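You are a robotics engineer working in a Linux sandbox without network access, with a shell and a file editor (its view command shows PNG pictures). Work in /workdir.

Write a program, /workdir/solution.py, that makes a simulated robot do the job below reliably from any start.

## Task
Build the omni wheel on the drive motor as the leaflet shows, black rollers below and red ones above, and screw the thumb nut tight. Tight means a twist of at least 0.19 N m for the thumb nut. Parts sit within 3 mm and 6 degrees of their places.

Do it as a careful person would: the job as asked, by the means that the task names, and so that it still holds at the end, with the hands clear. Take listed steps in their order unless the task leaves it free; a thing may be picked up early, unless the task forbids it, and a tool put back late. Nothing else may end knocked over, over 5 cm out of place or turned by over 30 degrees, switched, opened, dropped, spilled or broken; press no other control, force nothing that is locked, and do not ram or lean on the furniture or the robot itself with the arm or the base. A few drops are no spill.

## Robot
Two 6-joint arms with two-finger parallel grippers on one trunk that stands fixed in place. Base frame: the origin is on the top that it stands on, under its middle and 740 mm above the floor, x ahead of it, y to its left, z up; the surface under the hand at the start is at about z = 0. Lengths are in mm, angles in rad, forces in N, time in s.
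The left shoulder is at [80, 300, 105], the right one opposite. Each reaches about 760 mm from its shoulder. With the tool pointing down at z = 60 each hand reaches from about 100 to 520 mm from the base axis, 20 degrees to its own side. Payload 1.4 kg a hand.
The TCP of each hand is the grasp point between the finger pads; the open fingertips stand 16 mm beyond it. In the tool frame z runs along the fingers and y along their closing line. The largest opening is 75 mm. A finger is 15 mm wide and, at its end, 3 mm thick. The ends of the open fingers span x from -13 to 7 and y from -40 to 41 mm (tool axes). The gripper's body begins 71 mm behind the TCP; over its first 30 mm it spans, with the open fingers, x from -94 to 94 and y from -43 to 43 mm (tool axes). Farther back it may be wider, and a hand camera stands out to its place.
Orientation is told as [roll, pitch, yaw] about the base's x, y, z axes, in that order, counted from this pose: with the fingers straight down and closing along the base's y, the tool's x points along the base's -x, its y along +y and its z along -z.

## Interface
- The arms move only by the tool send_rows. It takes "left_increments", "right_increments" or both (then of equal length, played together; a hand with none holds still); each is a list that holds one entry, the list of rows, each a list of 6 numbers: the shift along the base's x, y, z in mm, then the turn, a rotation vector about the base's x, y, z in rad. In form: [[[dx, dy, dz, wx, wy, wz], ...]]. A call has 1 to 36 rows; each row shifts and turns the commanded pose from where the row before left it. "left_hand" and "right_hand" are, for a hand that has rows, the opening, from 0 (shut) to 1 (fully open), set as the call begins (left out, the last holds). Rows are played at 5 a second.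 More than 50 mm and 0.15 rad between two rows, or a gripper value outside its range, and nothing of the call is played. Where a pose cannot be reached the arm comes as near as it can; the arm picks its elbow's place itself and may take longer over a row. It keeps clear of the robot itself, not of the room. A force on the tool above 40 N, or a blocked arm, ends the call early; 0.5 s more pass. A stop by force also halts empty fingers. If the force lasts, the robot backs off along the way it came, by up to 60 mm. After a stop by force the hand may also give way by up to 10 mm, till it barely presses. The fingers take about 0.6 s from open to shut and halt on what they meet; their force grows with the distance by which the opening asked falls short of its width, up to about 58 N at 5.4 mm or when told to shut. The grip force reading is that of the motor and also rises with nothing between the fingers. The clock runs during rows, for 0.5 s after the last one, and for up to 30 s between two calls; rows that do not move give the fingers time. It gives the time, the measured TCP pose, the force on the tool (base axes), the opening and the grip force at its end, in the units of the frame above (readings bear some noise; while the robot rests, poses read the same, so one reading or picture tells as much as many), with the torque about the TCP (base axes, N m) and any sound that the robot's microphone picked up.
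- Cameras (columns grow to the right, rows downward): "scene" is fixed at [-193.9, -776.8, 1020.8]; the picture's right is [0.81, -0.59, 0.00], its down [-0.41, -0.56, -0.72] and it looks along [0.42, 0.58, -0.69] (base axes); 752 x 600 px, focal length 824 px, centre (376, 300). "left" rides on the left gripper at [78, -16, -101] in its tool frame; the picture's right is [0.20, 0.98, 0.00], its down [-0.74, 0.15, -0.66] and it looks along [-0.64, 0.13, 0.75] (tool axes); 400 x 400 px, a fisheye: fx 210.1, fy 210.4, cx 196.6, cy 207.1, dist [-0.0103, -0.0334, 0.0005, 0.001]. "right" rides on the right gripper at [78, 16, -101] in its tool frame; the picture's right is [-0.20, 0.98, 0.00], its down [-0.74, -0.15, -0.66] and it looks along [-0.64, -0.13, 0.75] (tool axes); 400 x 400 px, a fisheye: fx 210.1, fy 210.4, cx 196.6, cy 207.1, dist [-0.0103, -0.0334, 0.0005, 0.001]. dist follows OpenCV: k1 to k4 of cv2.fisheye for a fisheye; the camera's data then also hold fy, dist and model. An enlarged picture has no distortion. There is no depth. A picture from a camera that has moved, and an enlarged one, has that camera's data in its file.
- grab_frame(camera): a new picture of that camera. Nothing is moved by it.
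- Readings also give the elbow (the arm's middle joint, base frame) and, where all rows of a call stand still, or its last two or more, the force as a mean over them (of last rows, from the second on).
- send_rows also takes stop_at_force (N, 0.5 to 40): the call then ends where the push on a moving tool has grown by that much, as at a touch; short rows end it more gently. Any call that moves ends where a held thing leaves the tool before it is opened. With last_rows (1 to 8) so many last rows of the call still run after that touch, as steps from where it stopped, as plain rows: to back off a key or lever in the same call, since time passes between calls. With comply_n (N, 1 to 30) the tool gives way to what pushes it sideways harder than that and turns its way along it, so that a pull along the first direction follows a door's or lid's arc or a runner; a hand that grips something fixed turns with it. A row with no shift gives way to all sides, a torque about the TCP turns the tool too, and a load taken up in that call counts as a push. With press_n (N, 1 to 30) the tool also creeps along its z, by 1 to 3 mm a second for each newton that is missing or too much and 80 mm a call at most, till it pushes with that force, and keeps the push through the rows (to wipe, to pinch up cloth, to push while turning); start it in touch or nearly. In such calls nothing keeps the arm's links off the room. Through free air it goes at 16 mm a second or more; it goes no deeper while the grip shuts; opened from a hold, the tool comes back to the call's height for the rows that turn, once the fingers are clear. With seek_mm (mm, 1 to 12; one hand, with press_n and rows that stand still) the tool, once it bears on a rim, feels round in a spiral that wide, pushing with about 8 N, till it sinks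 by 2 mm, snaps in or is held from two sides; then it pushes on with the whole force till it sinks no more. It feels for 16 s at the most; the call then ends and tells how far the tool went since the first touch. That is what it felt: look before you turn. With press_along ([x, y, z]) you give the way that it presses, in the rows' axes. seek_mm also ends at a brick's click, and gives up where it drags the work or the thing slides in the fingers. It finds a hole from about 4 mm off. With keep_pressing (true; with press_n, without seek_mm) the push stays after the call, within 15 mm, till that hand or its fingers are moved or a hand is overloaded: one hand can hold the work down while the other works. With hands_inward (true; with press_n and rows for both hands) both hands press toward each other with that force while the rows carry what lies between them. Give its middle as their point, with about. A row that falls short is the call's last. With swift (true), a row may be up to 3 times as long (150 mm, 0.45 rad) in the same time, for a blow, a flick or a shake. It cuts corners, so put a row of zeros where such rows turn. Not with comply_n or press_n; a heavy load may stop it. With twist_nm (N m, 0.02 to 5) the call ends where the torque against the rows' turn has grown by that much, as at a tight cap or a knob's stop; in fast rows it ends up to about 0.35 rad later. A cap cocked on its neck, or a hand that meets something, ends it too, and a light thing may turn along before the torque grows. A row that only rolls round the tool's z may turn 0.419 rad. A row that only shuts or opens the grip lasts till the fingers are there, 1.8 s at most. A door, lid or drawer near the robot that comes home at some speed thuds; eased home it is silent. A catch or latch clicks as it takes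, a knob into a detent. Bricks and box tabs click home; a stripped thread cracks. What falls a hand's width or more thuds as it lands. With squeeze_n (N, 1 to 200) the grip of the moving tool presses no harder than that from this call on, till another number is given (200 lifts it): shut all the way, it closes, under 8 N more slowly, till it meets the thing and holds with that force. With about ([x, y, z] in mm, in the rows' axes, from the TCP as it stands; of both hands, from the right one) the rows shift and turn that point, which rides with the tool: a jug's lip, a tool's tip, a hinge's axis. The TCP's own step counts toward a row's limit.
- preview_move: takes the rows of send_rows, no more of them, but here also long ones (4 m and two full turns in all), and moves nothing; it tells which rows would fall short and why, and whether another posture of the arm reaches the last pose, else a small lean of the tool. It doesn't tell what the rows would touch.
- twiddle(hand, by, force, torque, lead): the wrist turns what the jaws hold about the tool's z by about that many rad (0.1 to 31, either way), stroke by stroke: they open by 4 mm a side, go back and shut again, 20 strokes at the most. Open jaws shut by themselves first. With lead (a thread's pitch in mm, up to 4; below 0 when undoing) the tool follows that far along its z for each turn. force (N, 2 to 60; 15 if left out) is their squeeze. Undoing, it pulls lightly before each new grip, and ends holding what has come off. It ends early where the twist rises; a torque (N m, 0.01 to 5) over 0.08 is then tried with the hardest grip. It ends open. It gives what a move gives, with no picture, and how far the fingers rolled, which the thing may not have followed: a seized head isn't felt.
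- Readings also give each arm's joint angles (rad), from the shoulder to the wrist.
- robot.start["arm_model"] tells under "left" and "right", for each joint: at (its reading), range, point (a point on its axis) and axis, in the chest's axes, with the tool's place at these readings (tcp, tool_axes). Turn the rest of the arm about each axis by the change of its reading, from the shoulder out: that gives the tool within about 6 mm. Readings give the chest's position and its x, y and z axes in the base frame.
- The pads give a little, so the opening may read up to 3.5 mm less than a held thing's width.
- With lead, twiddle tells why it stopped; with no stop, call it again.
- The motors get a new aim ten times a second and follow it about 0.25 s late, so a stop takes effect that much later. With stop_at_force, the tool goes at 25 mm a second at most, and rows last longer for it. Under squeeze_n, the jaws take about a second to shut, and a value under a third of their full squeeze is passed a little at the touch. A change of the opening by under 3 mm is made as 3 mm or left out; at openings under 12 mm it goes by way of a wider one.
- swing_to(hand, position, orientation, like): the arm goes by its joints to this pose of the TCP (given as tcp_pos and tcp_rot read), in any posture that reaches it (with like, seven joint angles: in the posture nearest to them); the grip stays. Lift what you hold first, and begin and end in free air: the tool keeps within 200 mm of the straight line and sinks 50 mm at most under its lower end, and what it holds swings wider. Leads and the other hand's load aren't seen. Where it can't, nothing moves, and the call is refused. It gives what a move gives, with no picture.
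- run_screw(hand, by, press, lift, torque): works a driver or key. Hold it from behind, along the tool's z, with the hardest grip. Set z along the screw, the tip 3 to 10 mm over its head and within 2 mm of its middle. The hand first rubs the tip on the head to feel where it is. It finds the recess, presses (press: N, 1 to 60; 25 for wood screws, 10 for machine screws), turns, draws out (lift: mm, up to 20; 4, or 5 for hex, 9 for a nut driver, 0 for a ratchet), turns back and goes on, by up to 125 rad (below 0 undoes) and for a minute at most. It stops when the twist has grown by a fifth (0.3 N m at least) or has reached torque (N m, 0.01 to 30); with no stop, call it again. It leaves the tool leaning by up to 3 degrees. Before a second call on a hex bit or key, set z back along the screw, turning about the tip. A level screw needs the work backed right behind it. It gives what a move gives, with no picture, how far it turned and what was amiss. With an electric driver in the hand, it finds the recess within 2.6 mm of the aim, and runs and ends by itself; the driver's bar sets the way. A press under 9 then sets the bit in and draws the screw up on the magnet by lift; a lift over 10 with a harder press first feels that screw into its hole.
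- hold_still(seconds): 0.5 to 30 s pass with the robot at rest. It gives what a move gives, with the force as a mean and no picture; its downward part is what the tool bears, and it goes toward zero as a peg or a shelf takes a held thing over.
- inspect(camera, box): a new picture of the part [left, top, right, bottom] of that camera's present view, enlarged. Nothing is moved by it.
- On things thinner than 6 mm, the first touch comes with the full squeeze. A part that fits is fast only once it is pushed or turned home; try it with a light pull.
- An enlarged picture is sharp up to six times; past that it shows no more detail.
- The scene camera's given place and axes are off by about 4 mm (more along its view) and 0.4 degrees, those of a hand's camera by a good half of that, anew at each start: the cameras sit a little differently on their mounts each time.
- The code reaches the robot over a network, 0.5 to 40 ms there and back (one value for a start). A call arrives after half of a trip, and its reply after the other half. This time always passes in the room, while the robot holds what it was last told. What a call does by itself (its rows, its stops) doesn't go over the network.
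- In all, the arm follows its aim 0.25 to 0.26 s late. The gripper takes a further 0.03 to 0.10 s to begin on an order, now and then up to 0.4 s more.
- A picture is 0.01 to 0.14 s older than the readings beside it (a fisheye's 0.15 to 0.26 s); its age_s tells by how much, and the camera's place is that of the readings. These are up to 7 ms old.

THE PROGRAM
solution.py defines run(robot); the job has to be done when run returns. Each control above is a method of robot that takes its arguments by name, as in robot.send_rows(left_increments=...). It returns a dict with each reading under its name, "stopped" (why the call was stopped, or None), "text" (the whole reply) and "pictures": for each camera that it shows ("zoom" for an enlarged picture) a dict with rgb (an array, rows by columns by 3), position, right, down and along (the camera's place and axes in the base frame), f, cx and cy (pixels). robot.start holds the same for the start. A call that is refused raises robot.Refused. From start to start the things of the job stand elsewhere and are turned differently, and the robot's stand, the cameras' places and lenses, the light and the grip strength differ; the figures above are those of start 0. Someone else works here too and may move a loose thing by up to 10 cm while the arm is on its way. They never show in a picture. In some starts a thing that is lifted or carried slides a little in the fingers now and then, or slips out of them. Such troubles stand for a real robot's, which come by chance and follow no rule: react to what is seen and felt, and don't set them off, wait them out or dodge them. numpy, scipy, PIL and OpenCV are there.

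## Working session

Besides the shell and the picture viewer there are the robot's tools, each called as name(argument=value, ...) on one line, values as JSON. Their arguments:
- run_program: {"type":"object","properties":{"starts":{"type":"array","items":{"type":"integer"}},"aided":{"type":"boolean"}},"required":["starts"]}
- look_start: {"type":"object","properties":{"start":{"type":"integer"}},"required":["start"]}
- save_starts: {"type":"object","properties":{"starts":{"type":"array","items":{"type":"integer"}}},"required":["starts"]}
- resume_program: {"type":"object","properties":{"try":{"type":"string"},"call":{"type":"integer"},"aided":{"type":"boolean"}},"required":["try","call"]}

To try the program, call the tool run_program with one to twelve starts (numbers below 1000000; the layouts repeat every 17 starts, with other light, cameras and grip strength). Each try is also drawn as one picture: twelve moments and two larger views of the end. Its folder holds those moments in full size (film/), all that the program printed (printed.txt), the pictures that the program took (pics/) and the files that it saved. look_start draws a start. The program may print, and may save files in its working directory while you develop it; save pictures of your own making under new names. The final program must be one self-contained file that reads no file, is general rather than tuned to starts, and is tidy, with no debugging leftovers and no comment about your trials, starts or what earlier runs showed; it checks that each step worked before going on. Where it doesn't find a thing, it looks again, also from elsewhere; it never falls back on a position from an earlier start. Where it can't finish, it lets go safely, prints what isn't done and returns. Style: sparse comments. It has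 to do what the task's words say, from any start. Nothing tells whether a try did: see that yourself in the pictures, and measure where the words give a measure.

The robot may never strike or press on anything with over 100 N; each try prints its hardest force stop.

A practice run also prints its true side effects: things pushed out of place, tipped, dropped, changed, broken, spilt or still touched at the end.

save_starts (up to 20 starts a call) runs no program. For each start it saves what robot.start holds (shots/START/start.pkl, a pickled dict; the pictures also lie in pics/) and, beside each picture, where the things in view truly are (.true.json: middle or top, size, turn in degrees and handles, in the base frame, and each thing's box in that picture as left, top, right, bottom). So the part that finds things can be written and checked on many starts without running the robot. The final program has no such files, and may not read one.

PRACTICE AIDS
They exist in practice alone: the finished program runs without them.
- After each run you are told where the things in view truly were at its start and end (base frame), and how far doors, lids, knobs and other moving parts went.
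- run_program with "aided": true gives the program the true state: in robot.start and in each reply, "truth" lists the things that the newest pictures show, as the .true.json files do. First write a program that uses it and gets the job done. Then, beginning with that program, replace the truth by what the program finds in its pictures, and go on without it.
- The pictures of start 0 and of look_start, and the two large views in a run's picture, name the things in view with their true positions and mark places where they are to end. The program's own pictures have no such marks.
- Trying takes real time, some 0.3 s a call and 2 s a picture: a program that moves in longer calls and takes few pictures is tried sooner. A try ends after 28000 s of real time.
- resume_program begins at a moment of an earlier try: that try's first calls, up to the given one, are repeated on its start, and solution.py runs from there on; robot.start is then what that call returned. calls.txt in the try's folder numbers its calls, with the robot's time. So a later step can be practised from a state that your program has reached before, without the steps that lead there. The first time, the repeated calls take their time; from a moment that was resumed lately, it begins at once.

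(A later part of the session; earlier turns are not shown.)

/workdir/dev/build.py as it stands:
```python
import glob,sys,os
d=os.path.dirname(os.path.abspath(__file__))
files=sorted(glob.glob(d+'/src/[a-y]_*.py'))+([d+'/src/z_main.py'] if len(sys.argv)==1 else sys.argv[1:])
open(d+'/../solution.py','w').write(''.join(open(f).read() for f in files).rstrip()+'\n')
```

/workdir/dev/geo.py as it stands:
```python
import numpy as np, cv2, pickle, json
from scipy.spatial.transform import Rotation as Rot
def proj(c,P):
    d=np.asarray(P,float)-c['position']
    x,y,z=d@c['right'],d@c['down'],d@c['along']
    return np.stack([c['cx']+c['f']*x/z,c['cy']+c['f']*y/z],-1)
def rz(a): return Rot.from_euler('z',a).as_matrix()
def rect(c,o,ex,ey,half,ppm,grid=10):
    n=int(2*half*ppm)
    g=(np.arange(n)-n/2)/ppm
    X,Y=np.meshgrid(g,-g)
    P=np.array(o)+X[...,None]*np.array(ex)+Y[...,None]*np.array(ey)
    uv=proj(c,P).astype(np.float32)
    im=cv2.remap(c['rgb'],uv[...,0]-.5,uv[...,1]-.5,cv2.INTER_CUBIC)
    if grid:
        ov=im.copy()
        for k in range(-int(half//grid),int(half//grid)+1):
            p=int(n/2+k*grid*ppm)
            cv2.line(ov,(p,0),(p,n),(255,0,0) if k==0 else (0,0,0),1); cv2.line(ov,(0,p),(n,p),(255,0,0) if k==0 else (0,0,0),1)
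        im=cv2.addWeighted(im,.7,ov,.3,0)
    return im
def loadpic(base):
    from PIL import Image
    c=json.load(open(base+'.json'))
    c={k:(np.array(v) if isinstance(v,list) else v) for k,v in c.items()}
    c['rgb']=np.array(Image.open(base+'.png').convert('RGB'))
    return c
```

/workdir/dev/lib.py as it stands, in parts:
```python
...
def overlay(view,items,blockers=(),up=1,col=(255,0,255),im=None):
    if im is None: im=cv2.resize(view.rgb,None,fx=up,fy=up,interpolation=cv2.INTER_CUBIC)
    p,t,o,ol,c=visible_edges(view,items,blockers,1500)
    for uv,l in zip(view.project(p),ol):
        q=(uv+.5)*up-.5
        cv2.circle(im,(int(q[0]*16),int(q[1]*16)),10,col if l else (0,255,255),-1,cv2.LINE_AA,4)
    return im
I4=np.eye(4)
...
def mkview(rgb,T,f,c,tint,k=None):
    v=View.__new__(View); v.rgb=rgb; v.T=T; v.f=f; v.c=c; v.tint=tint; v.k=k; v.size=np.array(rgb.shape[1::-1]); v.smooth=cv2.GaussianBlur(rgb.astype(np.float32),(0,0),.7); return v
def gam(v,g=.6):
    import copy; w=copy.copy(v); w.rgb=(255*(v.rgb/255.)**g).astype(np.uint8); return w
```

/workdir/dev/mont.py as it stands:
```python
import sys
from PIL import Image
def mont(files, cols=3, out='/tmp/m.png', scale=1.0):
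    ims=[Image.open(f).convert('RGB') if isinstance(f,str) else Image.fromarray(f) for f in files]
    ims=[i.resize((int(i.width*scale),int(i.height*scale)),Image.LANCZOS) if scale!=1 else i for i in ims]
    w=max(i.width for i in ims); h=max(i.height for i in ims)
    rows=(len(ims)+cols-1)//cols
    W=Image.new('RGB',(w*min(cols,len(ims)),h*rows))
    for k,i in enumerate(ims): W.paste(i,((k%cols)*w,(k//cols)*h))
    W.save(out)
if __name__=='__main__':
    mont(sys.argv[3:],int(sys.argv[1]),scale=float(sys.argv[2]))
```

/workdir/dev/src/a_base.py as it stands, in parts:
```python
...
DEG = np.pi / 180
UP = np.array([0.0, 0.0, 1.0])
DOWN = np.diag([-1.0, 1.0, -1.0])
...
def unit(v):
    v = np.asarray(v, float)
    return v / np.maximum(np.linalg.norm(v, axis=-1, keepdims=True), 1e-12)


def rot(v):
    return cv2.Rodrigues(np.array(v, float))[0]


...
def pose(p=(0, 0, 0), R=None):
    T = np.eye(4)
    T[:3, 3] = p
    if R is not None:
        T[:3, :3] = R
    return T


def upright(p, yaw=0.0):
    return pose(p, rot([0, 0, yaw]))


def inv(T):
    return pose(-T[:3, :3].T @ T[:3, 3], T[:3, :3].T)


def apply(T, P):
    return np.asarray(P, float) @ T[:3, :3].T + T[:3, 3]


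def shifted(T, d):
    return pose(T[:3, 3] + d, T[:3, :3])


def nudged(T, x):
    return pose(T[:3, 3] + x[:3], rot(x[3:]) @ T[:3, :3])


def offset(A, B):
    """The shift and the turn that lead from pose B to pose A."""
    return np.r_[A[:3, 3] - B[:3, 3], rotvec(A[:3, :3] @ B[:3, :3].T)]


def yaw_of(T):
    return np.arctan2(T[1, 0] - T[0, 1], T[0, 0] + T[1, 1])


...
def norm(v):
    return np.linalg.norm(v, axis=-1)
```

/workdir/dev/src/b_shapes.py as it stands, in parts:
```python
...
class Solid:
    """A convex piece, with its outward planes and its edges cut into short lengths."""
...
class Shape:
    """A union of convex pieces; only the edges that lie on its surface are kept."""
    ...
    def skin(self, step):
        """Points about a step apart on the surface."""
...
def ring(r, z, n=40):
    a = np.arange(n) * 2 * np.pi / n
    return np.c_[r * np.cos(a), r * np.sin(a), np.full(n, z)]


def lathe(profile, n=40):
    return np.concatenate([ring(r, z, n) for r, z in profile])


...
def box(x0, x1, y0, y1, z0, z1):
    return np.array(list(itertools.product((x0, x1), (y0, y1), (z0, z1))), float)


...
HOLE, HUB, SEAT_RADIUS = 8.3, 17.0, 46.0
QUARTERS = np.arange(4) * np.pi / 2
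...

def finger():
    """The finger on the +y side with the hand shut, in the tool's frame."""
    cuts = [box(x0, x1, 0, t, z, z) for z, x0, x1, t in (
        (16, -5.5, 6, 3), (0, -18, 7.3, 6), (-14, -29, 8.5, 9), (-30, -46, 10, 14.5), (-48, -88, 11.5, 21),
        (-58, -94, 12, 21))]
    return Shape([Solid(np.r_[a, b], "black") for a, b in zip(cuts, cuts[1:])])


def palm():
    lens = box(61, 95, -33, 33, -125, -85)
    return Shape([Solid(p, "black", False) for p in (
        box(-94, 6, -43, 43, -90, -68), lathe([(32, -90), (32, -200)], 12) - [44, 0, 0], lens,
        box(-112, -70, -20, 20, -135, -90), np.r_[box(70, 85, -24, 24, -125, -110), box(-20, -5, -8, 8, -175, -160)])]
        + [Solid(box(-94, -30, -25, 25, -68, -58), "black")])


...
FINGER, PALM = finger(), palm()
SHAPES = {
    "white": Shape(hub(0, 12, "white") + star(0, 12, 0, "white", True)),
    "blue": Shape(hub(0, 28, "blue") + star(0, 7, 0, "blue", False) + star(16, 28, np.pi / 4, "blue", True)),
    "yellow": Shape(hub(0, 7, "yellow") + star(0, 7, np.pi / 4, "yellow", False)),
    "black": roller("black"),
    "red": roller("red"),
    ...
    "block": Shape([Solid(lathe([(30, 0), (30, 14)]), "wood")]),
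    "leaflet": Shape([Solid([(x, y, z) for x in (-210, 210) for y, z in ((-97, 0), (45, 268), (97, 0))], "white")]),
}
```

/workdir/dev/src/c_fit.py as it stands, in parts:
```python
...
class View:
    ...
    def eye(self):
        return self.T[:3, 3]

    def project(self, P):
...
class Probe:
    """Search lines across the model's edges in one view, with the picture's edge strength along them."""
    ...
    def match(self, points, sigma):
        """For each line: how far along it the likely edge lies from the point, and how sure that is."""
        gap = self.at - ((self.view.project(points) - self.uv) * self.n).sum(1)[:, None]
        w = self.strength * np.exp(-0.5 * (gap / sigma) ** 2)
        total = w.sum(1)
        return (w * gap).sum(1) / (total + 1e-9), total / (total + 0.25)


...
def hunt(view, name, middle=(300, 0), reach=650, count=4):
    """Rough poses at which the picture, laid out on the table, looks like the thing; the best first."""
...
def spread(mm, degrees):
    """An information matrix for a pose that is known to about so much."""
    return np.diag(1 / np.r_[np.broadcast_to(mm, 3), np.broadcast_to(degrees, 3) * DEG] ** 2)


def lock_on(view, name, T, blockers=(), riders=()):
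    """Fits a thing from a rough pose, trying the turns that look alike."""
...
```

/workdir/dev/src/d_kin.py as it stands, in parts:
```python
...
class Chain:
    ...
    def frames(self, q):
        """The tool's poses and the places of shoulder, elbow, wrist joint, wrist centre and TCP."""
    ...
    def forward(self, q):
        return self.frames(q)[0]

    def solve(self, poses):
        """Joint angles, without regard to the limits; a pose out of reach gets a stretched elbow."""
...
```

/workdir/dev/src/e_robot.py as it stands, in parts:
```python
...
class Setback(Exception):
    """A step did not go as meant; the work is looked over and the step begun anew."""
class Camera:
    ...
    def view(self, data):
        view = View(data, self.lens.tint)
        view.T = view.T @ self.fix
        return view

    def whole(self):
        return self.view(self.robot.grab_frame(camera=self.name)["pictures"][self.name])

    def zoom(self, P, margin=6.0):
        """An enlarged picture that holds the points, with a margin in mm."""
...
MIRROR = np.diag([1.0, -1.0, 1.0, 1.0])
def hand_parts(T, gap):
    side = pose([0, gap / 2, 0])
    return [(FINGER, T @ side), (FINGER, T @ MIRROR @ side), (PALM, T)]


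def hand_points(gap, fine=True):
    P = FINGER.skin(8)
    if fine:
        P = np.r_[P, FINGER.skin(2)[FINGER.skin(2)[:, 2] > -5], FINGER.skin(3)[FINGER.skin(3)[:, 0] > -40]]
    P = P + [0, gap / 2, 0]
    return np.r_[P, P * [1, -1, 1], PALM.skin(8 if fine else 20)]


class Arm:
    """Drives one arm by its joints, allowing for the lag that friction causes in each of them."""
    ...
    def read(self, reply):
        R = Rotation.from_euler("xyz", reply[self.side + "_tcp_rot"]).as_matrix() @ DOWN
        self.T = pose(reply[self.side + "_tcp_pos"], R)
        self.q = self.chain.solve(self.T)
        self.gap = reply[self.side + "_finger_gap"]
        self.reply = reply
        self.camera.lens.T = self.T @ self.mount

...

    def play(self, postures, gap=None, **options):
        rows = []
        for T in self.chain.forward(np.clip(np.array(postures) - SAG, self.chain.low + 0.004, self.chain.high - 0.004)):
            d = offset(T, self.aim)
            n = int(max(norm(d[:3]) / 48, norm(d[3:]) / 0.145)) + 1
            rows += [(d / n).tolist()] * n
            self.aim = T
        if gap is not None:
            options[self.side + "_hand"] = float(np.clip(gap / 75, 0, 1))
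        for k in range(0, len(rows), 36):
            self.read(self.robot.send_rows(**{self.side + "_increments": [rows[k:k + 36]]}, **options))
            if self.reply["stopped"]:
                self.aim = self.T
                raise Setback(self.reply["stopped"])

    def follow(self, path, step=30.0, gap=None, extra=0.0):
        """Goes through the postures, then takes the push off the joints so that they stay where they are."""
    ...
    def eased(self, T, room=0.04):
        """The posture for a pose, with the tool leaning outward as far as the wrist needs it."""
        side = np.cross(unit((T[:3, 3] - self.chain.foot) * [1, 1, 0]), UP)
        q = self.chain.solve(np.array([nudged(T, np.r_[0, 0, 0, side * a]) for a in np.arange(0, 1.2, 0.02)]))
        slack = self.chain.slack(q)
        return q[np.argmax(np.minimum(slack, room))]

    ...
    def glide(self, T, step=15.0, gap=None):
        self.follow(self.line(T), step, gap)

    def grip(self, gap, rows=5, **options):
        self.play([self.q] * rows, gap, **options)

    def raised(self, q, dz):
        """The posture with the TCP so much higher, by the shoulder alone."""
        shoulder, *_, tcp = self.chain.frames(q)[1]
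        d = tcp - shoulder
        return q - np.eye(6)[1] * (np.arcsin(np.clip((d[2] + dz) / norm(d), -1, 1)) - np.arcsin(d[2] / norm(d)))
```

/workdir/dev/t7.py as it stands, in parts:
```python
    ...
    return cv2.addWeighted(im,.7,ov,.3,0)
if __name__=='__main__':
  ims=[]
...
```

View /tmp/m.png

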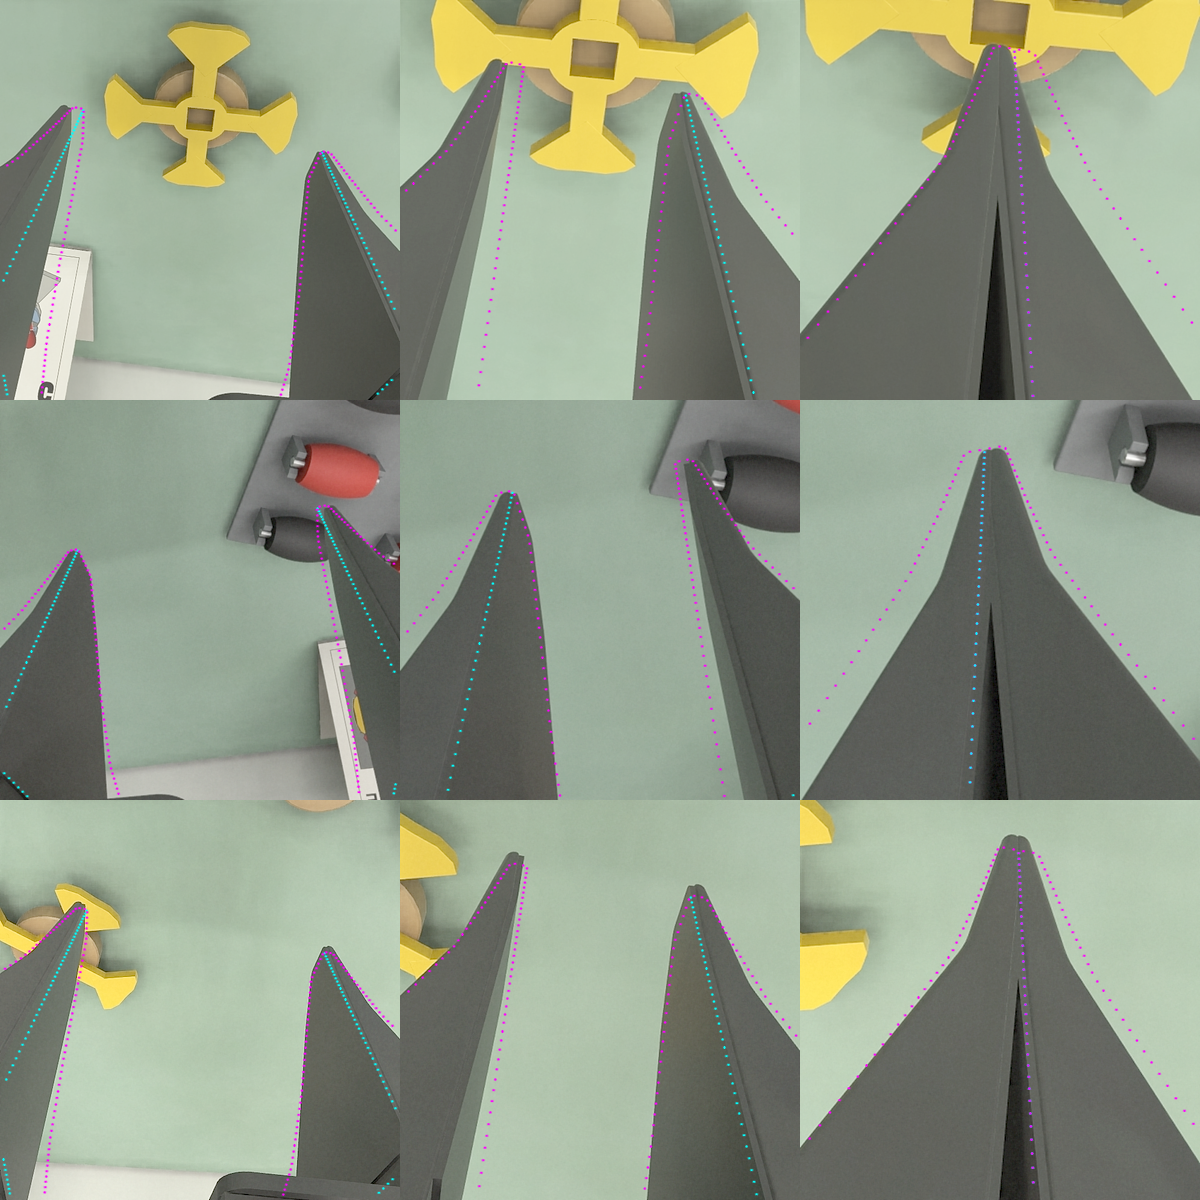

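```bash
cd /workdir/dev; cat > f1.py <<'E'
from lib import *
DATA=[]
for s in (2,7,11):
    D=pickle.load(open(f'../runs/011_start{s}/f.pkl','rb'))
    for h in D:
        DATA.append([(gap,mkview(rgb,inv(T)@Tc,f,c,t)) for gap,T,rgb,Tc,f,c,t in D[h]])
def model(p):
    cuts=[box(p[0]+1.2,4.8,p[1],p[2]-.4,16,16),box(p[0],6,p[1],p[2],14.8,14.8),box(p[3],p[4],p[5],p[6],p[7],p[7]),box(p[8],p[9],p[10],p[11],-25,-25)]
    return Shape([Solid(np.concatenate(cuts[:3]),'black'),Solid(np.concatenate(cuts[2:]),'black')])
def calib(F,views,T,reaches,prior):
    # fit with per-view parts
    for reach in reaches:
        pr=[Probe(v,[(F,T@pose([0,g/2,0])),(F,T@MIRROR@pose([0,g/2,0]))],(),reach,200) for g,v in views]
        pr=[(p,apply(inv(T),p.p)) for p in pr]
        for sigma in np.maximum(reach*np.array([.55,.4,.3,.2]),1.2):
            H=prior.copy(); gg=prior@offset(I4,T)
            for probe,local in pr:
                P=apply(T,local); gap,w=probe.match(P,sigma); w=w*probe.outline; uv=probe.view.project(P)
                J=np.stack([((probe.view.project(P+.05*e)-uv)*probe.n).sum(1)/.05 for e in np.eye(3)],1); J=np.c_[J,np.cross(P-T[:3,3],J)]
                w=w/(10*sigma**2); H+=J.T@(J*w[:,None]); gg+=J.T@(w*gap)
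            T=nudged(T,np.linalg.solve(H,gg))
    return T,np.mean(np.concatenate([(probe.match(apply(T,local),1.)[1]+probe.match(apply(T,local),3.)[1])[probe.outline]/1.6 for probe,local in pr]))
PR=spread(4,.1)
p=np.array([-6,0,2,-19,7.5,.5,5,-3,-39,9.5,1.2,12.])
F=model(p); Ts=[calib(F,v,I4,(24,12,6),PR)[0] for v in DATA]
def ev(p):
    F=model(p); r=[calib(F,v,T,(8,),PR) for v,T in zip(DATA,Ts)]; return np.mean([x[1] for x in r]),[x[0] for x in r]
best,Ts=ev(p); print(best)
sc=np.array([2,.6,.6,2,2,.6,.8,2,3,2,.8,1.5])
for st in (.7,.7,.4,.4,.2,.2):
    for i in range(len(p)):
        for sg in (1,-1):
            q=p.copy(); q[i]+=sg*st*sc[i]; b,T2=ev(q)
            if b>best+1e-4: best,p,Ts=b,q,T2; break
    print(round(best,3),p)
print(np.array([T[:3,3] for T in Ts]))
F=model(p); ims=[]
for v,T in list(zip(DATA,Ts))[1:4]:
    for g,w in v: ims.append(overlay(gam(w),[(F,T@pose([0,g/2,0])),(F,T@MIRROR@pose([0,g/2,0]))]))
mont(ims,3,scale=.8)
E
time python3 f1.py
```

```text
0.47508781374894077
0.528 [ -4.6    0.     2.   -20.4    8.9    0.08   5.    -4.4  -36.9    8.1    1.2   12.  ]
0.545 [ -4.6    0.     2.42 -20.4    8.9    0.08   5.    -5.8  -39.     6.7    1.2   12.  ]
0.565 [ -4.6    0.     2.42 -21.2    8.1    0.08   4.68  -5.8  -39.     5.9    1.2   12.  ]
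0.57 [ -4.6    0.     2.66 -21.2    8.1   -0.16   4.36  -5.8  -39.     5.9    1.2   12.  ]
0.577 [ -5.    -0.12   2.78 -21.2    8.1   -0.16   4.52  -5.8  -39.6    5.9    1.36  12.3 ]
0.584 [ -5.    -0.12   2.78 -21.6    7.7   -0.16   4.52  -5.4  -39.6    5.5    1.36  12.6 ]
[[ 2.53 -3.05 -3.32]
 [ 1.19 -0.41 -4.64]
 [ 1.52 -1.79 -0.23]
 [ 2.04  1.56 -3.16]
 [ 2.27 -0.88  0.54]
 [-0.91  0.39  2.6 ]]
real	0m7.620s
user	0m7.943s
sys	0m0.140s
```

View /tmp/m.png

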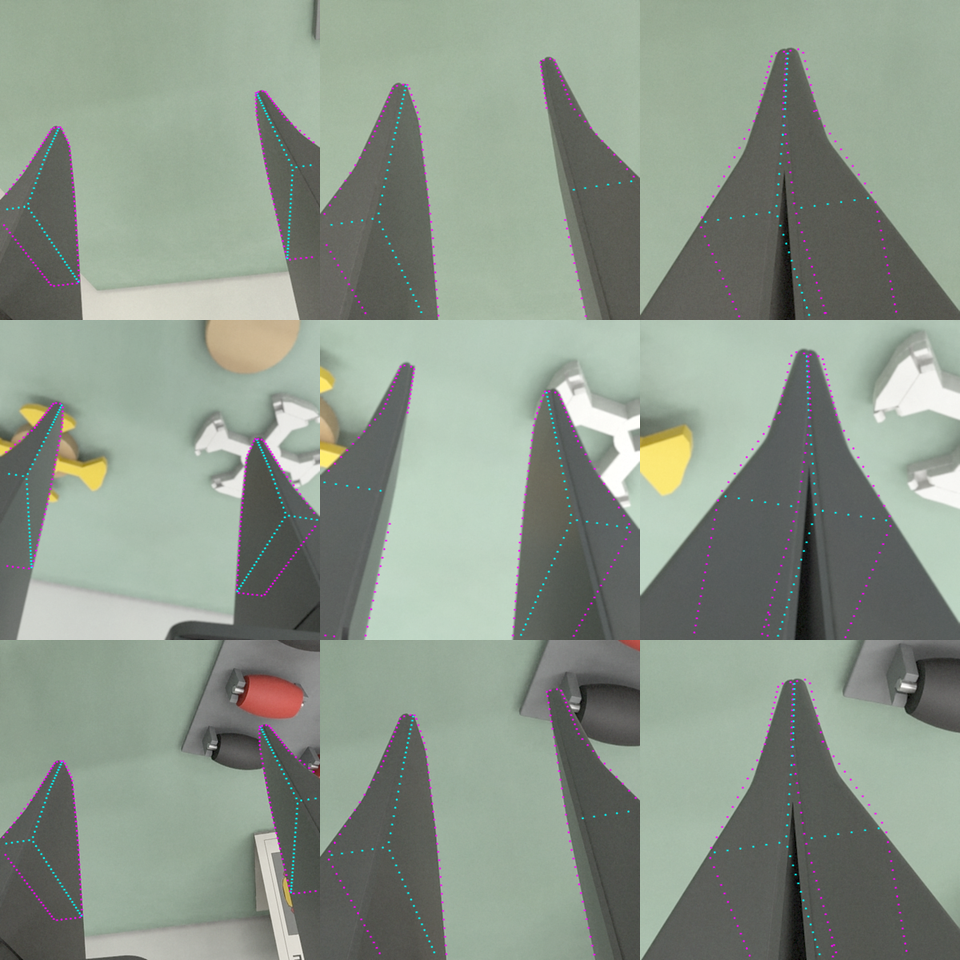

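```bash
cd /workdir/dev; python3 - <<'E'
s=open('f1.py').read()
s=s.replace("for gap,T,rgb,Tc,f,c,t in D[h]])","for gap,T,rgb,Tc,f,c,t in D[h][:2]])")
a=s.index('def model'); b=s.index('def calib')
s=s[:a]+'''def sec(z,x0,x1,y0,y1,e0,e1): return np.r_[box(x0,x1,y0,y0+.8,z,z),box(x0+e0,x1-e1,y1,y1,z,z)]
def model(p):
    cuts=[sec(16,p[0]+1,5,0,p[1]-.3,p[2],p[3]),sec(14.8,p[0],6,0,p[1],p[2],p[3]),sec(p[4],p[5],p[6],p[7],p[8],p[2],p[3]),sec(-22,p[9],p[10],p[11],p[12],p[2],p[3])]
    F=Shape([Solid(np.concatenate(cuts[:3]),'black'),Solid(np.concatenate(cuts[2:]),'black')])
    k=F.p[:,2]>-21
    for n in 'p t n1 n2 sharp colour'.split(): setattr(F,n,getattr(F,n)[k])
    return F
'''+s[b:]
s=s.replace("p=np.array([-6,0,2,-19,7.5,.5,5,-3,-39,9.5,1.2,12.])","p=np.array([-5,2.3,.5,.5,-3,-19,7.5,.2,4.3,-37,9,1,11.])").replace("sc=np.array([2,.6,.6,2,2,.6,.8,2,3,2,.8,1.5])","sc=np.array([2,.6,1,1,2,2,1,.6,.8,3,1,.8,1.5])").replace("(.7,.7,.4,.4,.2,.2)","(.7,.7,.4,.4,.4,.2,.2,.2,.4,.2,.1)").replace("mont(ims,3,scale=.8)","mont(ims[:4],4,scale=.9)")
open('f1.py','w').write(s)
E
python3 f1.py | tail -8
```

```text
0.918 [ -6.4    3.26   0.9    1.1    0.6  -19.2    6.7   -0.04   5.18 -37.6    8.2    1.16   8.9 ]
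0.918 [ -6.4    3.26   0.9    1.1    0.6  -19.2    6.7   -0.04   5.18 -37.6    8.2    1.16   8.9 ]
[[ 2.88 -2.94 -3.27]
 [ 1.62 -0.55 -4.5 ]
 [ 1.89 -1.67 -0.06]
 [ 2.44  1.42 -3.12]
 [ 2.61 -0.76  0.69]
 [-0.63  0.22  2.96]]
```

View /tmp/m.png

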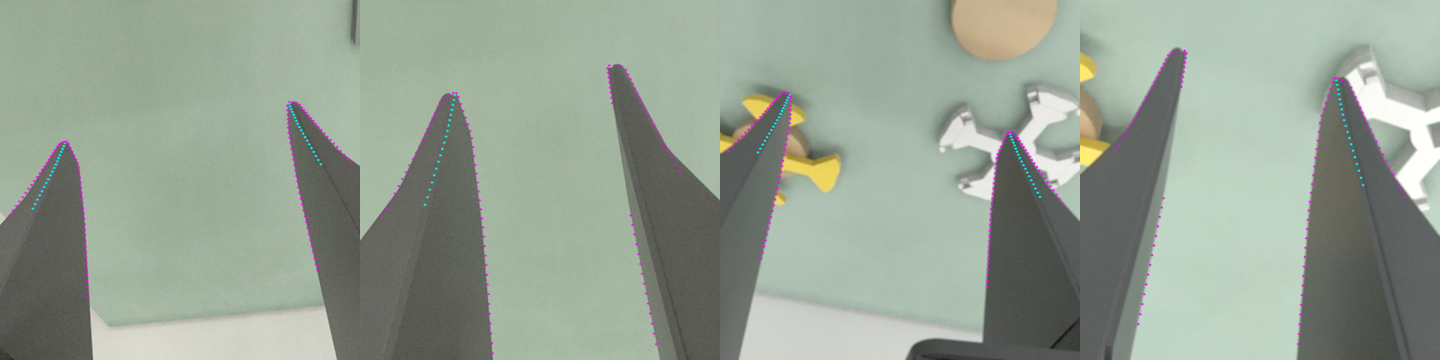

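```bash
cd /workdir/dev; python3 - <<'E'
s=open('src/b_shapes.py').read()
a=s.index('def finger():'); b=s.index('def palm():')
s=s[:a]+'''def finger():
    """The finger on the +y side with the hand shut, in the tool's frame."""
    cuts = [np.r_[box(x0, x1, y0, y0 + 0.8, z, z), box(x0 + 0.9, x1 - 1.1, y1, y1, z, z)] for z, x0, x1, y0, y1 in (
        (16, -5.4, 5, 0, 2.9), (14.8, -6.4, 6, 0, 3.2), (0.6, -19.2, 6.7, 0, 5.1), (-20, -36, 8.1, 1.1, 8.9),
        (-32, -50, 9.5, 1.3, 14), (-48, -88, 11, 1.5, 21), (-58, -94, 12, 1.5, 22))]
    return Shape([Solid(np.r_[a, b], "black", a[0, 2] > 0) for a, b in zip(cuts, cuts[1:])])


'''+s[b:]
s=s.replace('''[Solid(box(-94, -30, -25, 25, -68, -58), "black")])''','''[Solid(box(-94, -30, -25, 25, -68, -58), "black", False)])''')
s=s.replace('''"white")]),
}''','''"white")]),
    "mast": Shape([Solid(lathe([(52, 0), (52, 65)], 12), None, False),
                   Solid(np.r_[ring(24, 60, 8), ring(24, 540, 8) - [165, 0, 0]], None, False)]),
}''')
open('src/b_shapes.py','w').write(s)
s=open('src/e_robot.py').read()
s=s.replace('''        view.T = view.T @ self.fix
        return view
''','''        view.T = view.T @ self.fix
        return view
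''')
s=s.replace('''    def play(self, postures''','''    def calibrate(self):
        """Finds where the camera truly sits, from where it sees the open fingertips."""
        fingers = hand_parts(np.eye(4), self.gap)[:2]
        tips = np.concatenate([apply(self.T @ L, FINGER.points[FINGER.points[:, 2] > -10]) for _, L in fingers])
        found = fit([self.camera.zoom(tips, 9)], fingers, self.T, (self.T, spread(4, 0.1)), (), (24, 12, 6, 4))
        if found.score > 0.5:
            mount = inv(found.T) @ self.T @ self.mount
            self.camera.fix = self.camera.fix @ inv(self.mount) @ mount
            self.mount = mount
            self.read(self.reply)
        return found.score > 0.5

    def play(self, postures''')
open('src/e_robot.py','w').write(s)
E
cat > src/f_plan.py <<'E'


# ---------------------------------------------------------------- planning

PLATES = {"white": (78.0, 12.0, 0.0), "blue": (90.0, 28.0, np.pi / 4), "yellow": (118.0, 7.0, np.pi / 4)}
ROLLERS = {"black": "white", "red": "blue"}
PIN_DEPTH = 3.5


def seats(plate):
    """The rollers' places in a plate, in its own frame."""
    _, thick, gaps = PLATES[plate]
    return [upright([0, 0, 0], gaps + q) @ upright([SEAT_RADIUS, 0, thick - PIN_DEPTH], np.pi / 2) for q in QUARTERS]


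def turned(axis, angle):
    return pose(R=rot(np.eye(3)[axis] * angle))


def pinch(pitch, depth):
    """The pitched tool with its lowest corner so deep under the origin, and the fingers centred at that level."""
    R = rot([0, -pitch, 0]) @ DOWN
    P = FINGER.skin(1)[FINGER.skin(1)[:, 2] > -8] @ R.T
    level = P[:, 2].min() + depth
    x = P[P[:, 2] < level, 0]
    return pose([-(x.min() + x.max()) / 2, 0, -level], R)


@functools.lru_cache(None)
def grips(name):
    """The ways to hold a part, as (cost, tool in the part's frame), and the turns that leave the part the same."""
    if name in PLATES:
        _, thick, gaps = PLATES[name]
        ways = [(((a - 15) / 20) ** 2, upright([0, 0, thick], gaps) @ pinch(a * DEG, min(thick - 1, 10)))
                for a in range(0, 56, 5)]
        return ways, [(0.0, turned(2, q)) for q in QUARTERS]
    if name == "nut":
        ways = [(((a - 10) / 20) ** 2, pose([0, 0, 16]) @ pinch(a * DEG, 11)) for a in range(0, 56, 5)]
        return ways, [(0.0, turned(2, a * DEG)) for a in range(0, 360, 15)]
    ways = [(((a - 8) / 22) ** 2 + (x / 5) ** 2, pose([x, 0, 0], rot([0, -a * DEG, 0]) @ DOWN) @ pose([2, 0, -10]))
            for a in range(-25, 51, 5) for x in (0, -5, 5)]
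    return ways, [((a / 22) ** 2, turned(2, flip) @ turned(0, a * DEG)) for a in range(-35, 36, 5) for flip in (0, np.pi)]


class Thing:
    def __init__(self, name, T):
        self.name, self.shape, self.T = name, SHAPES[name], T

    @property
    def place(self):
        return self.T[:3, 3]

    @property
    def part(self):
        return self.shape, self.T


class Room:
    """How much room the hand has among some (shape, pose) parts near a spot."""

    def __init__(self, parts, spot):
        large = [SHAPES[name] for name in ("leaflet", "mast")]
        near = [apply(T, s.skin(2)) for s, T in parts if s not in large and norm(T[:2, 3] - spot[:2]) < 260]
        far = [apply(T, s.skin(12)) for s, T in parts if s in large]
        self.near, self.far = (cKDTree(np.concatenate(P + [[[0, 0, -999]]]), balanced_tree=False) for P in (near, far))

    def around(self, T, gap):
        P = apply(T, hand_points(gap))
        rough = apply(T, hand_points(gap, False))
        return min(self.near.query(P, distance_upper_bound=4)[0].min(), P[:, 2].min() + 4,
                   self.far.query(rough, distance_upper_bound=28)[0].min() / 7, 4.0)


def best_hold(arm, X, tool, turns_, room, gap, rises=(0,), bound=np.inf):
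    """The cheapest of the alike tool poses at a part's pose X: (cost, the turn chosen)."""
    poses = np.array([X @ S @ tool for _, S in turns_])
    slack = np.min([arm.chain.slack(arm.chain.solve(pose(z * UP) @ poses)) for z in rises], 0)
    costs = np.array([c for c, _ in turns_]) + (np.maximum(0.22 - slack, 0) / 0.11) ** 2
    best = bound, None
    for i in np.argsort(costs):
        if costs[i] >= best[0]:
            break
        if slack[i] > 0.03:
            free = room.around(poses[i], gap)
            cost = costs[i] + ((4 - free) / 1.1) ** 2
            if free > 0.8 and cost < best[0]:
                best = cost, turns_[i][1]
    return best


def route(arm, goal, parts, load=None):
    """Postures that lead to the goal, over or around the parts."""
    chain = arm.chain
    tree = cKDTree(np.concatenate([apply(T, s.skin(8)) for s, T in parts]))
    body = hand_points(arm.gap, False)[::2]
    if load is not None:
        body = np.r_[body, apply(load[1], load[0].skin(10))]

    def room(q):
        T, joints = chain.frames(q)
        hand = np.einsum("nij,pj->npi", T[:, :3, :3], body) + T[:, None, :3, 3]
        links = np.concatenate([np.linspace(joints[:, k], joints[:, k + 1], 7, axis=1) for k in range(3)], 1)[:, 3:]
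        return np.min([tree.query(hand, distance_upper_bound=35)[0].min(1), hand[..., 2].min(1) + 10,
                       tree.query(links, distance_upper_bound=80)[0].min(1) - 45, np.full(len(q), 35)], 0)

    def over(q, z, radius):
        T = chain.forward(q)
        out = (T[:3, 3] - chain.foot) * [1, 1, 0]
        return arm.eased(shifted(T, max(z - T[2, 3], 0) * UP - unit(out) * max(norm(out) - radius, 0)))

    @functools.lru_cache(None)
    def leg(a, b):
        q = np.linspace(a, b, int(np.abs(np.subtract(a, b)).max() / 0.04) + 2)
        tcp, free = chain.forward(q)[:, :3, 3], room(q)
        steps = norm(np.diff(tcp, axis=0)) + 40 * norm(np.diff(q, axis=0))
        return steps @ (1 + ((35 - free[1:]) / 7) ** 2 + 500 * (free[1:] < least))

    least = min(8, 0.8 * room(np.array([arm.q, goal])).min())
    stops = [[tuple(over(q, z, r)) for z, r in itertools.product((0, 110, 200, 280, 360), (900, 260, 160))
              if z > 150 or r > 500] for q in (arm.q, goal)]
    ways = [(tuple(arm.q), a, b, tuple(goal)) for k, a in enumerate(stops[0]) for b in (stops[1][0], stops[1][k])]
    ways += [(tuple(arm.q), tuple(arm.q), b, tuple(goal)) for b in stops[1]]
    way = min(ways, key=lambda w: sum(leg(a, b) for a, b in zip(w, w[1:])))
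    if sum(leg(a, b) for a, b in zip(way, way[1:])) > 15000:
        raise Setback("no free way for the " + arm.side + " arm")
    return [np.array(b) for a, b in zip(way, way[1:]) if np.abs(np.subtract(a, b)).max() > 0.002] or [goal]
E
cat > exp/dbg.py <<'E'

import pickle, time
np.set_printoptions(precision=1,suppress=True,linewidth=170)
_LOG=open('log.txt','w'); _N=[0]; _V=[]
def log(*a):
    print(*[('%.2f'%x if isinstance(x,(float,np.floating)) else x) for x in a],file=_LOG,flush=True)
def o6(x): return np.r_[x[:3],np.array(x[3:])/DEG]
_view0=Camera.view
def _view(self,data):
    v=_view0(self,data); v.n=_N[0]; _N[0]+=1
    pickle.dump((v.rgb,v.T,v.f,v.c,v.tint,v.k),open('v%03d.pkl'%v.n,'wb')); return v
Camera.view=_view
_fit0=fit
def _nm(s): return next((n for n,x in SHAPES.items() if x is s),'FINGER' if s is FINGER else 'PALM')
def fit(views,parts,T,prior=None,blockers=(),reaches=(16,8,4),limit=400):
    f=_fit0(views,parts,T,prior,blockers,reaches,limit)
    if limit>=400:
        ns=[getattr(v,'n',-1) for v in views]
        pickle.dump((ns,[(_nm(s),L) for s,L in parts],T,prior,[(_nm(s),L) for s,L in blockers],reaches,f.T,f.score),_FITS); _FITS.flush()
        log('  fit',ns,_nm(parts[0][0]),'s',f.score,'n',f.count,'d',o6(offset(f.T,T)))
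    return f
_FITS=open('fits.pkl','wb')
NAMES={'drive':'motor','white':'white','blue':'blue','yellow':'yellow','black':'black','red':'red','thumb':'nut','round':'block','wheel':'leaflet','roller':'rack'}
def tpose(t):
    n=NAMES[t['name'].split()[0]]; c=np.array(t['centre'],float)
    if n not in('black','red'): c[2]-=t['size'][2]/2
    if n in('motor','rack','leaflet','block'): c[2]=0
    return n,upright(c,t['yaw']*DEG)
def tell(robot,side,*names):
    r=robot.grab_frame(camera=side)
    log('TRUTH',*[(t['name'].split()[0],t['centre'],t['yaw'],t['tilt']) for t in r['truth'] if NAMES[t['name'].split()[0]] in names])
E
cat > show.py <<'E'
from lib import *
import sys,glob
def rundir(a): return sorted(glob.glob(f'{_d}/../runs/*_start{a}' if a.isdigit() else f'{_d}/../runs/{a}'))[-1]
import lib; _d=os.path.dirname(os.path.abspath(lib.__file__))
def fits(d):
    f=open(d+'/fits.pkl','rb'); out=[]
    while True:
        try: out.append(pickle.load(f))
        except EOFError: return out
SH=dict(SHAPES,FINGER=FINGER,PALM=PALM)
def getv(d,n): return mkview(*pickle.load(open(d+'/v%03d.pkl'%n,'rb')))
if __name__=='__main__':
    d=rundir(sys.argv[1]); F=fits(d); ims=[]
    for a in sys.argv[2:]:
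        raw=a.endswith('r'); n=int(a.rstrip('r')); v=gam(getv(d,n),.8); im=v.rgb.copy(); last={}
        for ns,parts,T0,prior,bl,reaches,T,sc in F:
            if n in ns and not raw: last[(parts[0][0],tuple((T[:3,3]/25).round()))]=(parts,T,bl)
        for k,(parts,T,bl) in enumerate(last.values()):
            overlay(v,[(SH[s],T@L) for s,L in parts],[(SH[s],L) for s,L in bl],im=im,col=[(255,0,255),(255,120,0),(0,160,0)][k%3])
        cv2.putText(im,str(n),(4,16),0,.55,(255,0,0),2); ims.append(cv2.resize(im,(int(400*im.shape[1]/im.shape[0]),400))[:,:500])
    mont(ims,min(4,len(ims)))
E
cat > exp/e7.py <<'E'
WIDE=np.r_[ring(62,0,8),ring(62,20,8)]
def run(robot):
    arms={h:Arm(robot,h) for h in('left','right')}
    things=[Thing(*tpose(t)) for t in robot.start['truth']]+[Thing('mast',np.eye(4))]
    get=lambda n:next(t for t in things if t.name==n)
    arm=arms['left']; log('calib',arm.calibrate(),arm.camera.fix[:3,3])
    motor=get('motor'); wheel=[(motor.shape,np.eye(4))]
    for name in ('white','blue','yellow'):
        th=get(name); z0,thick,_=PLATES[name]; ways,turns_=grips(name)
        parts=[t.part for t in things if t is not motor]+[(s,motor.T@L) for s,L in wheel]
        r1,r2=Room(parts,th.place),Room(parts,motor.place); best=(np.inf,)
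        for c,G in ways:
            a,S1=best_hold(arm,th.T,G,turns_,r1,54,(0,25)); b,S2=best_hold(arm,motor.T@pose(z0*UP),G,turns_,r2,44,(0,130-z0))
            if S1 is not None and S2 is not None and a+b+c<best[0]: best=(a+b+c,G,S1,S2)
        c,G,S1,S2=best; log(name,'plan',c,'pitch',np.arccos(-G[2,2])/DEG)
        arm.follow(route(arm,arm.eased(shifted(th.T@S1@G,60*UP)),parts),gap=54)
        v=arm.camera.whole()
        f=max((lock_on(v,name,T,arm.parts()) for T in hunt(v,name,th.place,70,2)),key=lambda f:f.score)
        X=f.T@turned(2,np.round((yaw_of(th.T@S1)-yaw_of(f.T))/(np.pi/2))*np.pi/2)
        def see(X,k=spread(4,2)):
            return fit([arm.camera.zoom(apply(X,ring(58,thick/2,8)),8)],[(th.shape,np.eye(4))],X,(X,k),arm.parts()).T
        X=see(X,spread(8,5))
        for h in (22,0,0,0,0):
            goal=shifted(X@G,h*X[:3,2]); e=offset(goal,arm.T); log('pick h',h,o6(e))
            if norm(e[:3])<1 and norm(e[3:])<2*DEG: break
            arm.glide(goal); X=see(X)
        arm.grip(0,6); log('gap',arm.gap,arm.reply['left_grasp_force'])
        X=see(X,spread(3,4)); H=inv(arm.T)@X; log('held',o6(offset(inv(H),G)))
        arm.glide(shifted(arm.T,45*UP)); X=see(arm.T@H,spread(3,4)); H=inv(arm.T)@X; log('lifted',o6(offset(inv(H),G)),arm.gap)
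        things.remove(th); parts=[t.part for t in things if t is not motor]+[(s,motor.T@L) for s,L in wheel]
        arm.follow(route(arm,arm.raised(arm.chain.solve(motor.T@pose(128*UP)@S2@inv(H)),40),parts,(th.shape,H)),22)
        v=arm.camera.whole(); bl=lambda:arm.parts()+[(th.shape,arm.T@H)]
        f=max((lock_on(v,'motor',T,bl(),wheel[1:]) for T in hunt(v,'motor',motor.place,70,2)),key=lambda f:f.score)
        A=pose([0,0,124]); Y=f.T@turned(2,np.round((yaw_of(motor.T)-yaw_of(f.T))/np.pi)*np.pi)@A
        anch=[(s,inv(A)@L) for s,L in wheel]
        def both(Y,H,wide):
            X=arm.T@H
            vs=[arm.camera.zoom(np.r_[apply(X,ring(40,thick/2,8)),apply(Y,ring(40,-58,8))],6)]
            if wide: vs.append(arm.camera.zoom(apply(Y,np.r_[ring(80,-120,8),ring(10,20,4)]),6))
            X=fit(vs[:1],[(th.shape,np.eye(4))],X,(X,spread(1.5,2)),arm.parts()+[(s,Y@L) for s,L in anch],(8,4)).T
            H=inv(arm.T)@X
            return fit(vs,anch,Y,(Y,spread(4,1.2)),arm.parts()+[(th.shape,X)]).T,H
        Y,H=both(Y,H,True)
        for z in (150,132,124-10,z0):
            for k in range(5):
                q=arm.chain.solve(Y@pose(min(z-124,4)*UP)@S2@inv(H))
                if z>128: q=arm.raised(q,z-128)
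                e=offset(arm.chain.forward(q)@H,arm.T@H); log('place z',z,o6(e),'rel',o6(offset(inv(Y@S2)@arm.T@H,np.eye(4))),'dq',(q-arm.q)*1e3)
                if (norm(e[:2])<.8 and abs(e[2])<1.5 and norm(e[3:])<1.5*DEG) or (z<124 and k==2): break
                arm.follow([q],8); Y,H=both(Y,H,False)
        tell(robot,'left',name,'motor')
        arm.grip(44); tell(robot,'left',name,'motor')
        arm.glide(shifted(arm.T,(170-z0)*UP)); tell(robot,'left',name,'motor')
        wheel.append((th.shape,pose(z0*UP)))
E
python3 build.py exp/dbg.py exp/e7.py
```

```text
(no output)
```

run_program(starts=[0,9], aided=true)

```text
start 0: the program ran to its end; ended at 176 s after 151 calls; force stops 0; side effects: none; picture: runs/012_start0/film.png
truly, at the start (base frame, mm): drive motor middle [306.0, -49.0, 72.0], turned -79.0 degrees; white star plate middle [257.0, 181.0, 20.0], turned -108.0 degrees; blue star plate middle [344.0, 416.0, 14.0], turned -60.0 degrees; yellow star plate middle [432.0, 213.0, 18.0], turned -110.0 degrees; black roller middle [356.0, -203.0, 22.0], turned -117.0 degrees; black roller middle [359.0, -306.0, 22.0], turned -117.0 degrees; black roller middle [445.0, -249.0, 22.0], turned -117.0 degrees; black roller middle [448.0, -352.0, 22.0], turned -117.0 degrees; red roller middle [315.0, -283.0, 22.0], turned -117.0 degrees; red roller middle [400.0, -226.0, 22.0], turned -117.0 degrees; red roller middle [403.0, -329.0, 22.0], turned -117.0 degrees; red roller middle [489.0, -272.0, 22.0], turned -117.0 degrees; thumb nut middle [477.0, 35.0, 8.0], turned -148.0 degrees; roller rack middle [402.0, -278.0, 13.0], turned -117.0 degrees; round block middle [397.0, 352.0, 7.0], turned -115.0 degrees; round block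 middle [432.0, 213.0, 7.0], turned -110.0 degrees
truly, at the end (base frame, mm): drive motor middle [306.0, -49.0, 72.0], turned -79.0 degrees; white star plate middle [338.0, -125.0, 16.0], turned -70.0 degrees; blue star plate middle [343.0, 416.0, 14.0], turned -60.0 degrees; yellow star plate middle [308.0, -50.0, 125.0], turned -167.0 degrees; black roller middle [356.0, -203.0, 22.0], turned -117.0 degrees; black roller middle [359.0, -306.0, 22.0], turned -117.0 degrees; black roller middle [445.0, -249.0, 22.0], turned -117.0 degrees; black roller middle [448.0, -352.0, 22.0], turned -117.0 degrees; red roller middle [315.0, -283.0, 22.0], turned -117.0 degrees; red roller middle [400.0, -226.0, 22.0], turned -117.0 degrees; red roller middle [403.0, -329.0, 22.0], turned -117.0 degrees; red roller middle [489.0, -272.0, 22.0], turned -117.0 degrees; thumb nut middle [477.0, 35.0, 8.0], turned -148.0 degrees; roller rack middle [402.0, -278.0, 13.0], turned -117.0 degrees; round block middle [283.0, 194.0, 7.0], turned -118.0 degrees; round block middle [432.0, 213.0, 7.0], turned -111.0 degrees

start 9: the program ran to its end; ended at 151 s after 145 calls; force stops 0; side effects: none; picture: runs/012_start9/film.png
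truly, at the start (base frame, mm): drive motor middle [364.0, 22.0, 72.0], turned -72.0 degrees; white star plate middle [273.0, 182.0, 14.0], turned 102.0 degrees; blue star plate middle [206.0, 479.0, 14.0], turned 134.0 degrees; yellow star plate middle [433.0, 226.0, 18.0], turned -67.0 degrees; black roller middle [251.0, -253.0, 22.0], turned -57.0 degrees; black roller middle [342.0, -302.0, 22.0], turned -57.0 degrees; black roller middle [335.0, -199.0, 22.0], turned -57.0 degrees; black roller middle [426.0, -247.0, 22.0], turned -57.0 degrees; red roller middle [300.0, -329.0, 22.0], turned -57.0 degrees; red roller middle [293.0, -226.0, 22.0], turned -57.0 degrees; red roller middle [384.0, -274.0, 22.0], turned -57.0 degrees; red roller middle [377.0, -172.0, 22.0], turned -57.0 degrees; thumb nut middle [485.0, 40.0, 8.0], turned 7.0 degrees; round block middle [433.0, 226.0, 7.0], turned -67.0 degrees; roller rack middle [339.0, -250.0, 13.0], turned -57.0 degrees; round block middle [310.0, 240.0, 7.0], turned -90.0 degrees
truly, at the end (base frame, mm): drive motor middle [364.0, 22.0, 72.0], turned -72.0 degrees; white star plate middle [364.0, 23.0, 86.0], turned 18.0 degrees; blue star plate middle [212.0, 483.0, 14.0], turned 134.0 degrees; yellow star plate middle [368.0, 17.0, 139.0], turned -47.0 degrees; black roller middle [251.0, -253.0, 22.0], turned -57.0 degrees; black roller middle [342.0, -302.0, 22.0], turned -57.0 degrees; black roller middle [335.0, -199.0, 22.0], turned -57.0 degrees; black roller middle [426.0, -247.0, 22.0], turned -57.0 degrees; red roller middle [300.0, -329.0, 22.0], turned -57.0 degrees; red roller middle [293.0, -226.0, 22.0], turned -57.0 degrees; red roller middle [384.0, -274.0, 22.0], turned -57.0 degrees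; red roller middle [377.0, -172.0, 22.0], turned -57.0 degrees; thumb nut middle [485.0, 40.0, 8.0], turned 7.0 degrees; roller rack middle [339.0, -250.0, 13.0], turned -57.0 degrees; round block middle [310.0, 240.0, 7.0], turned -90.0 degrees; round block middle [437.0, 234.0, 7.0], turned -67.0 degrees
```

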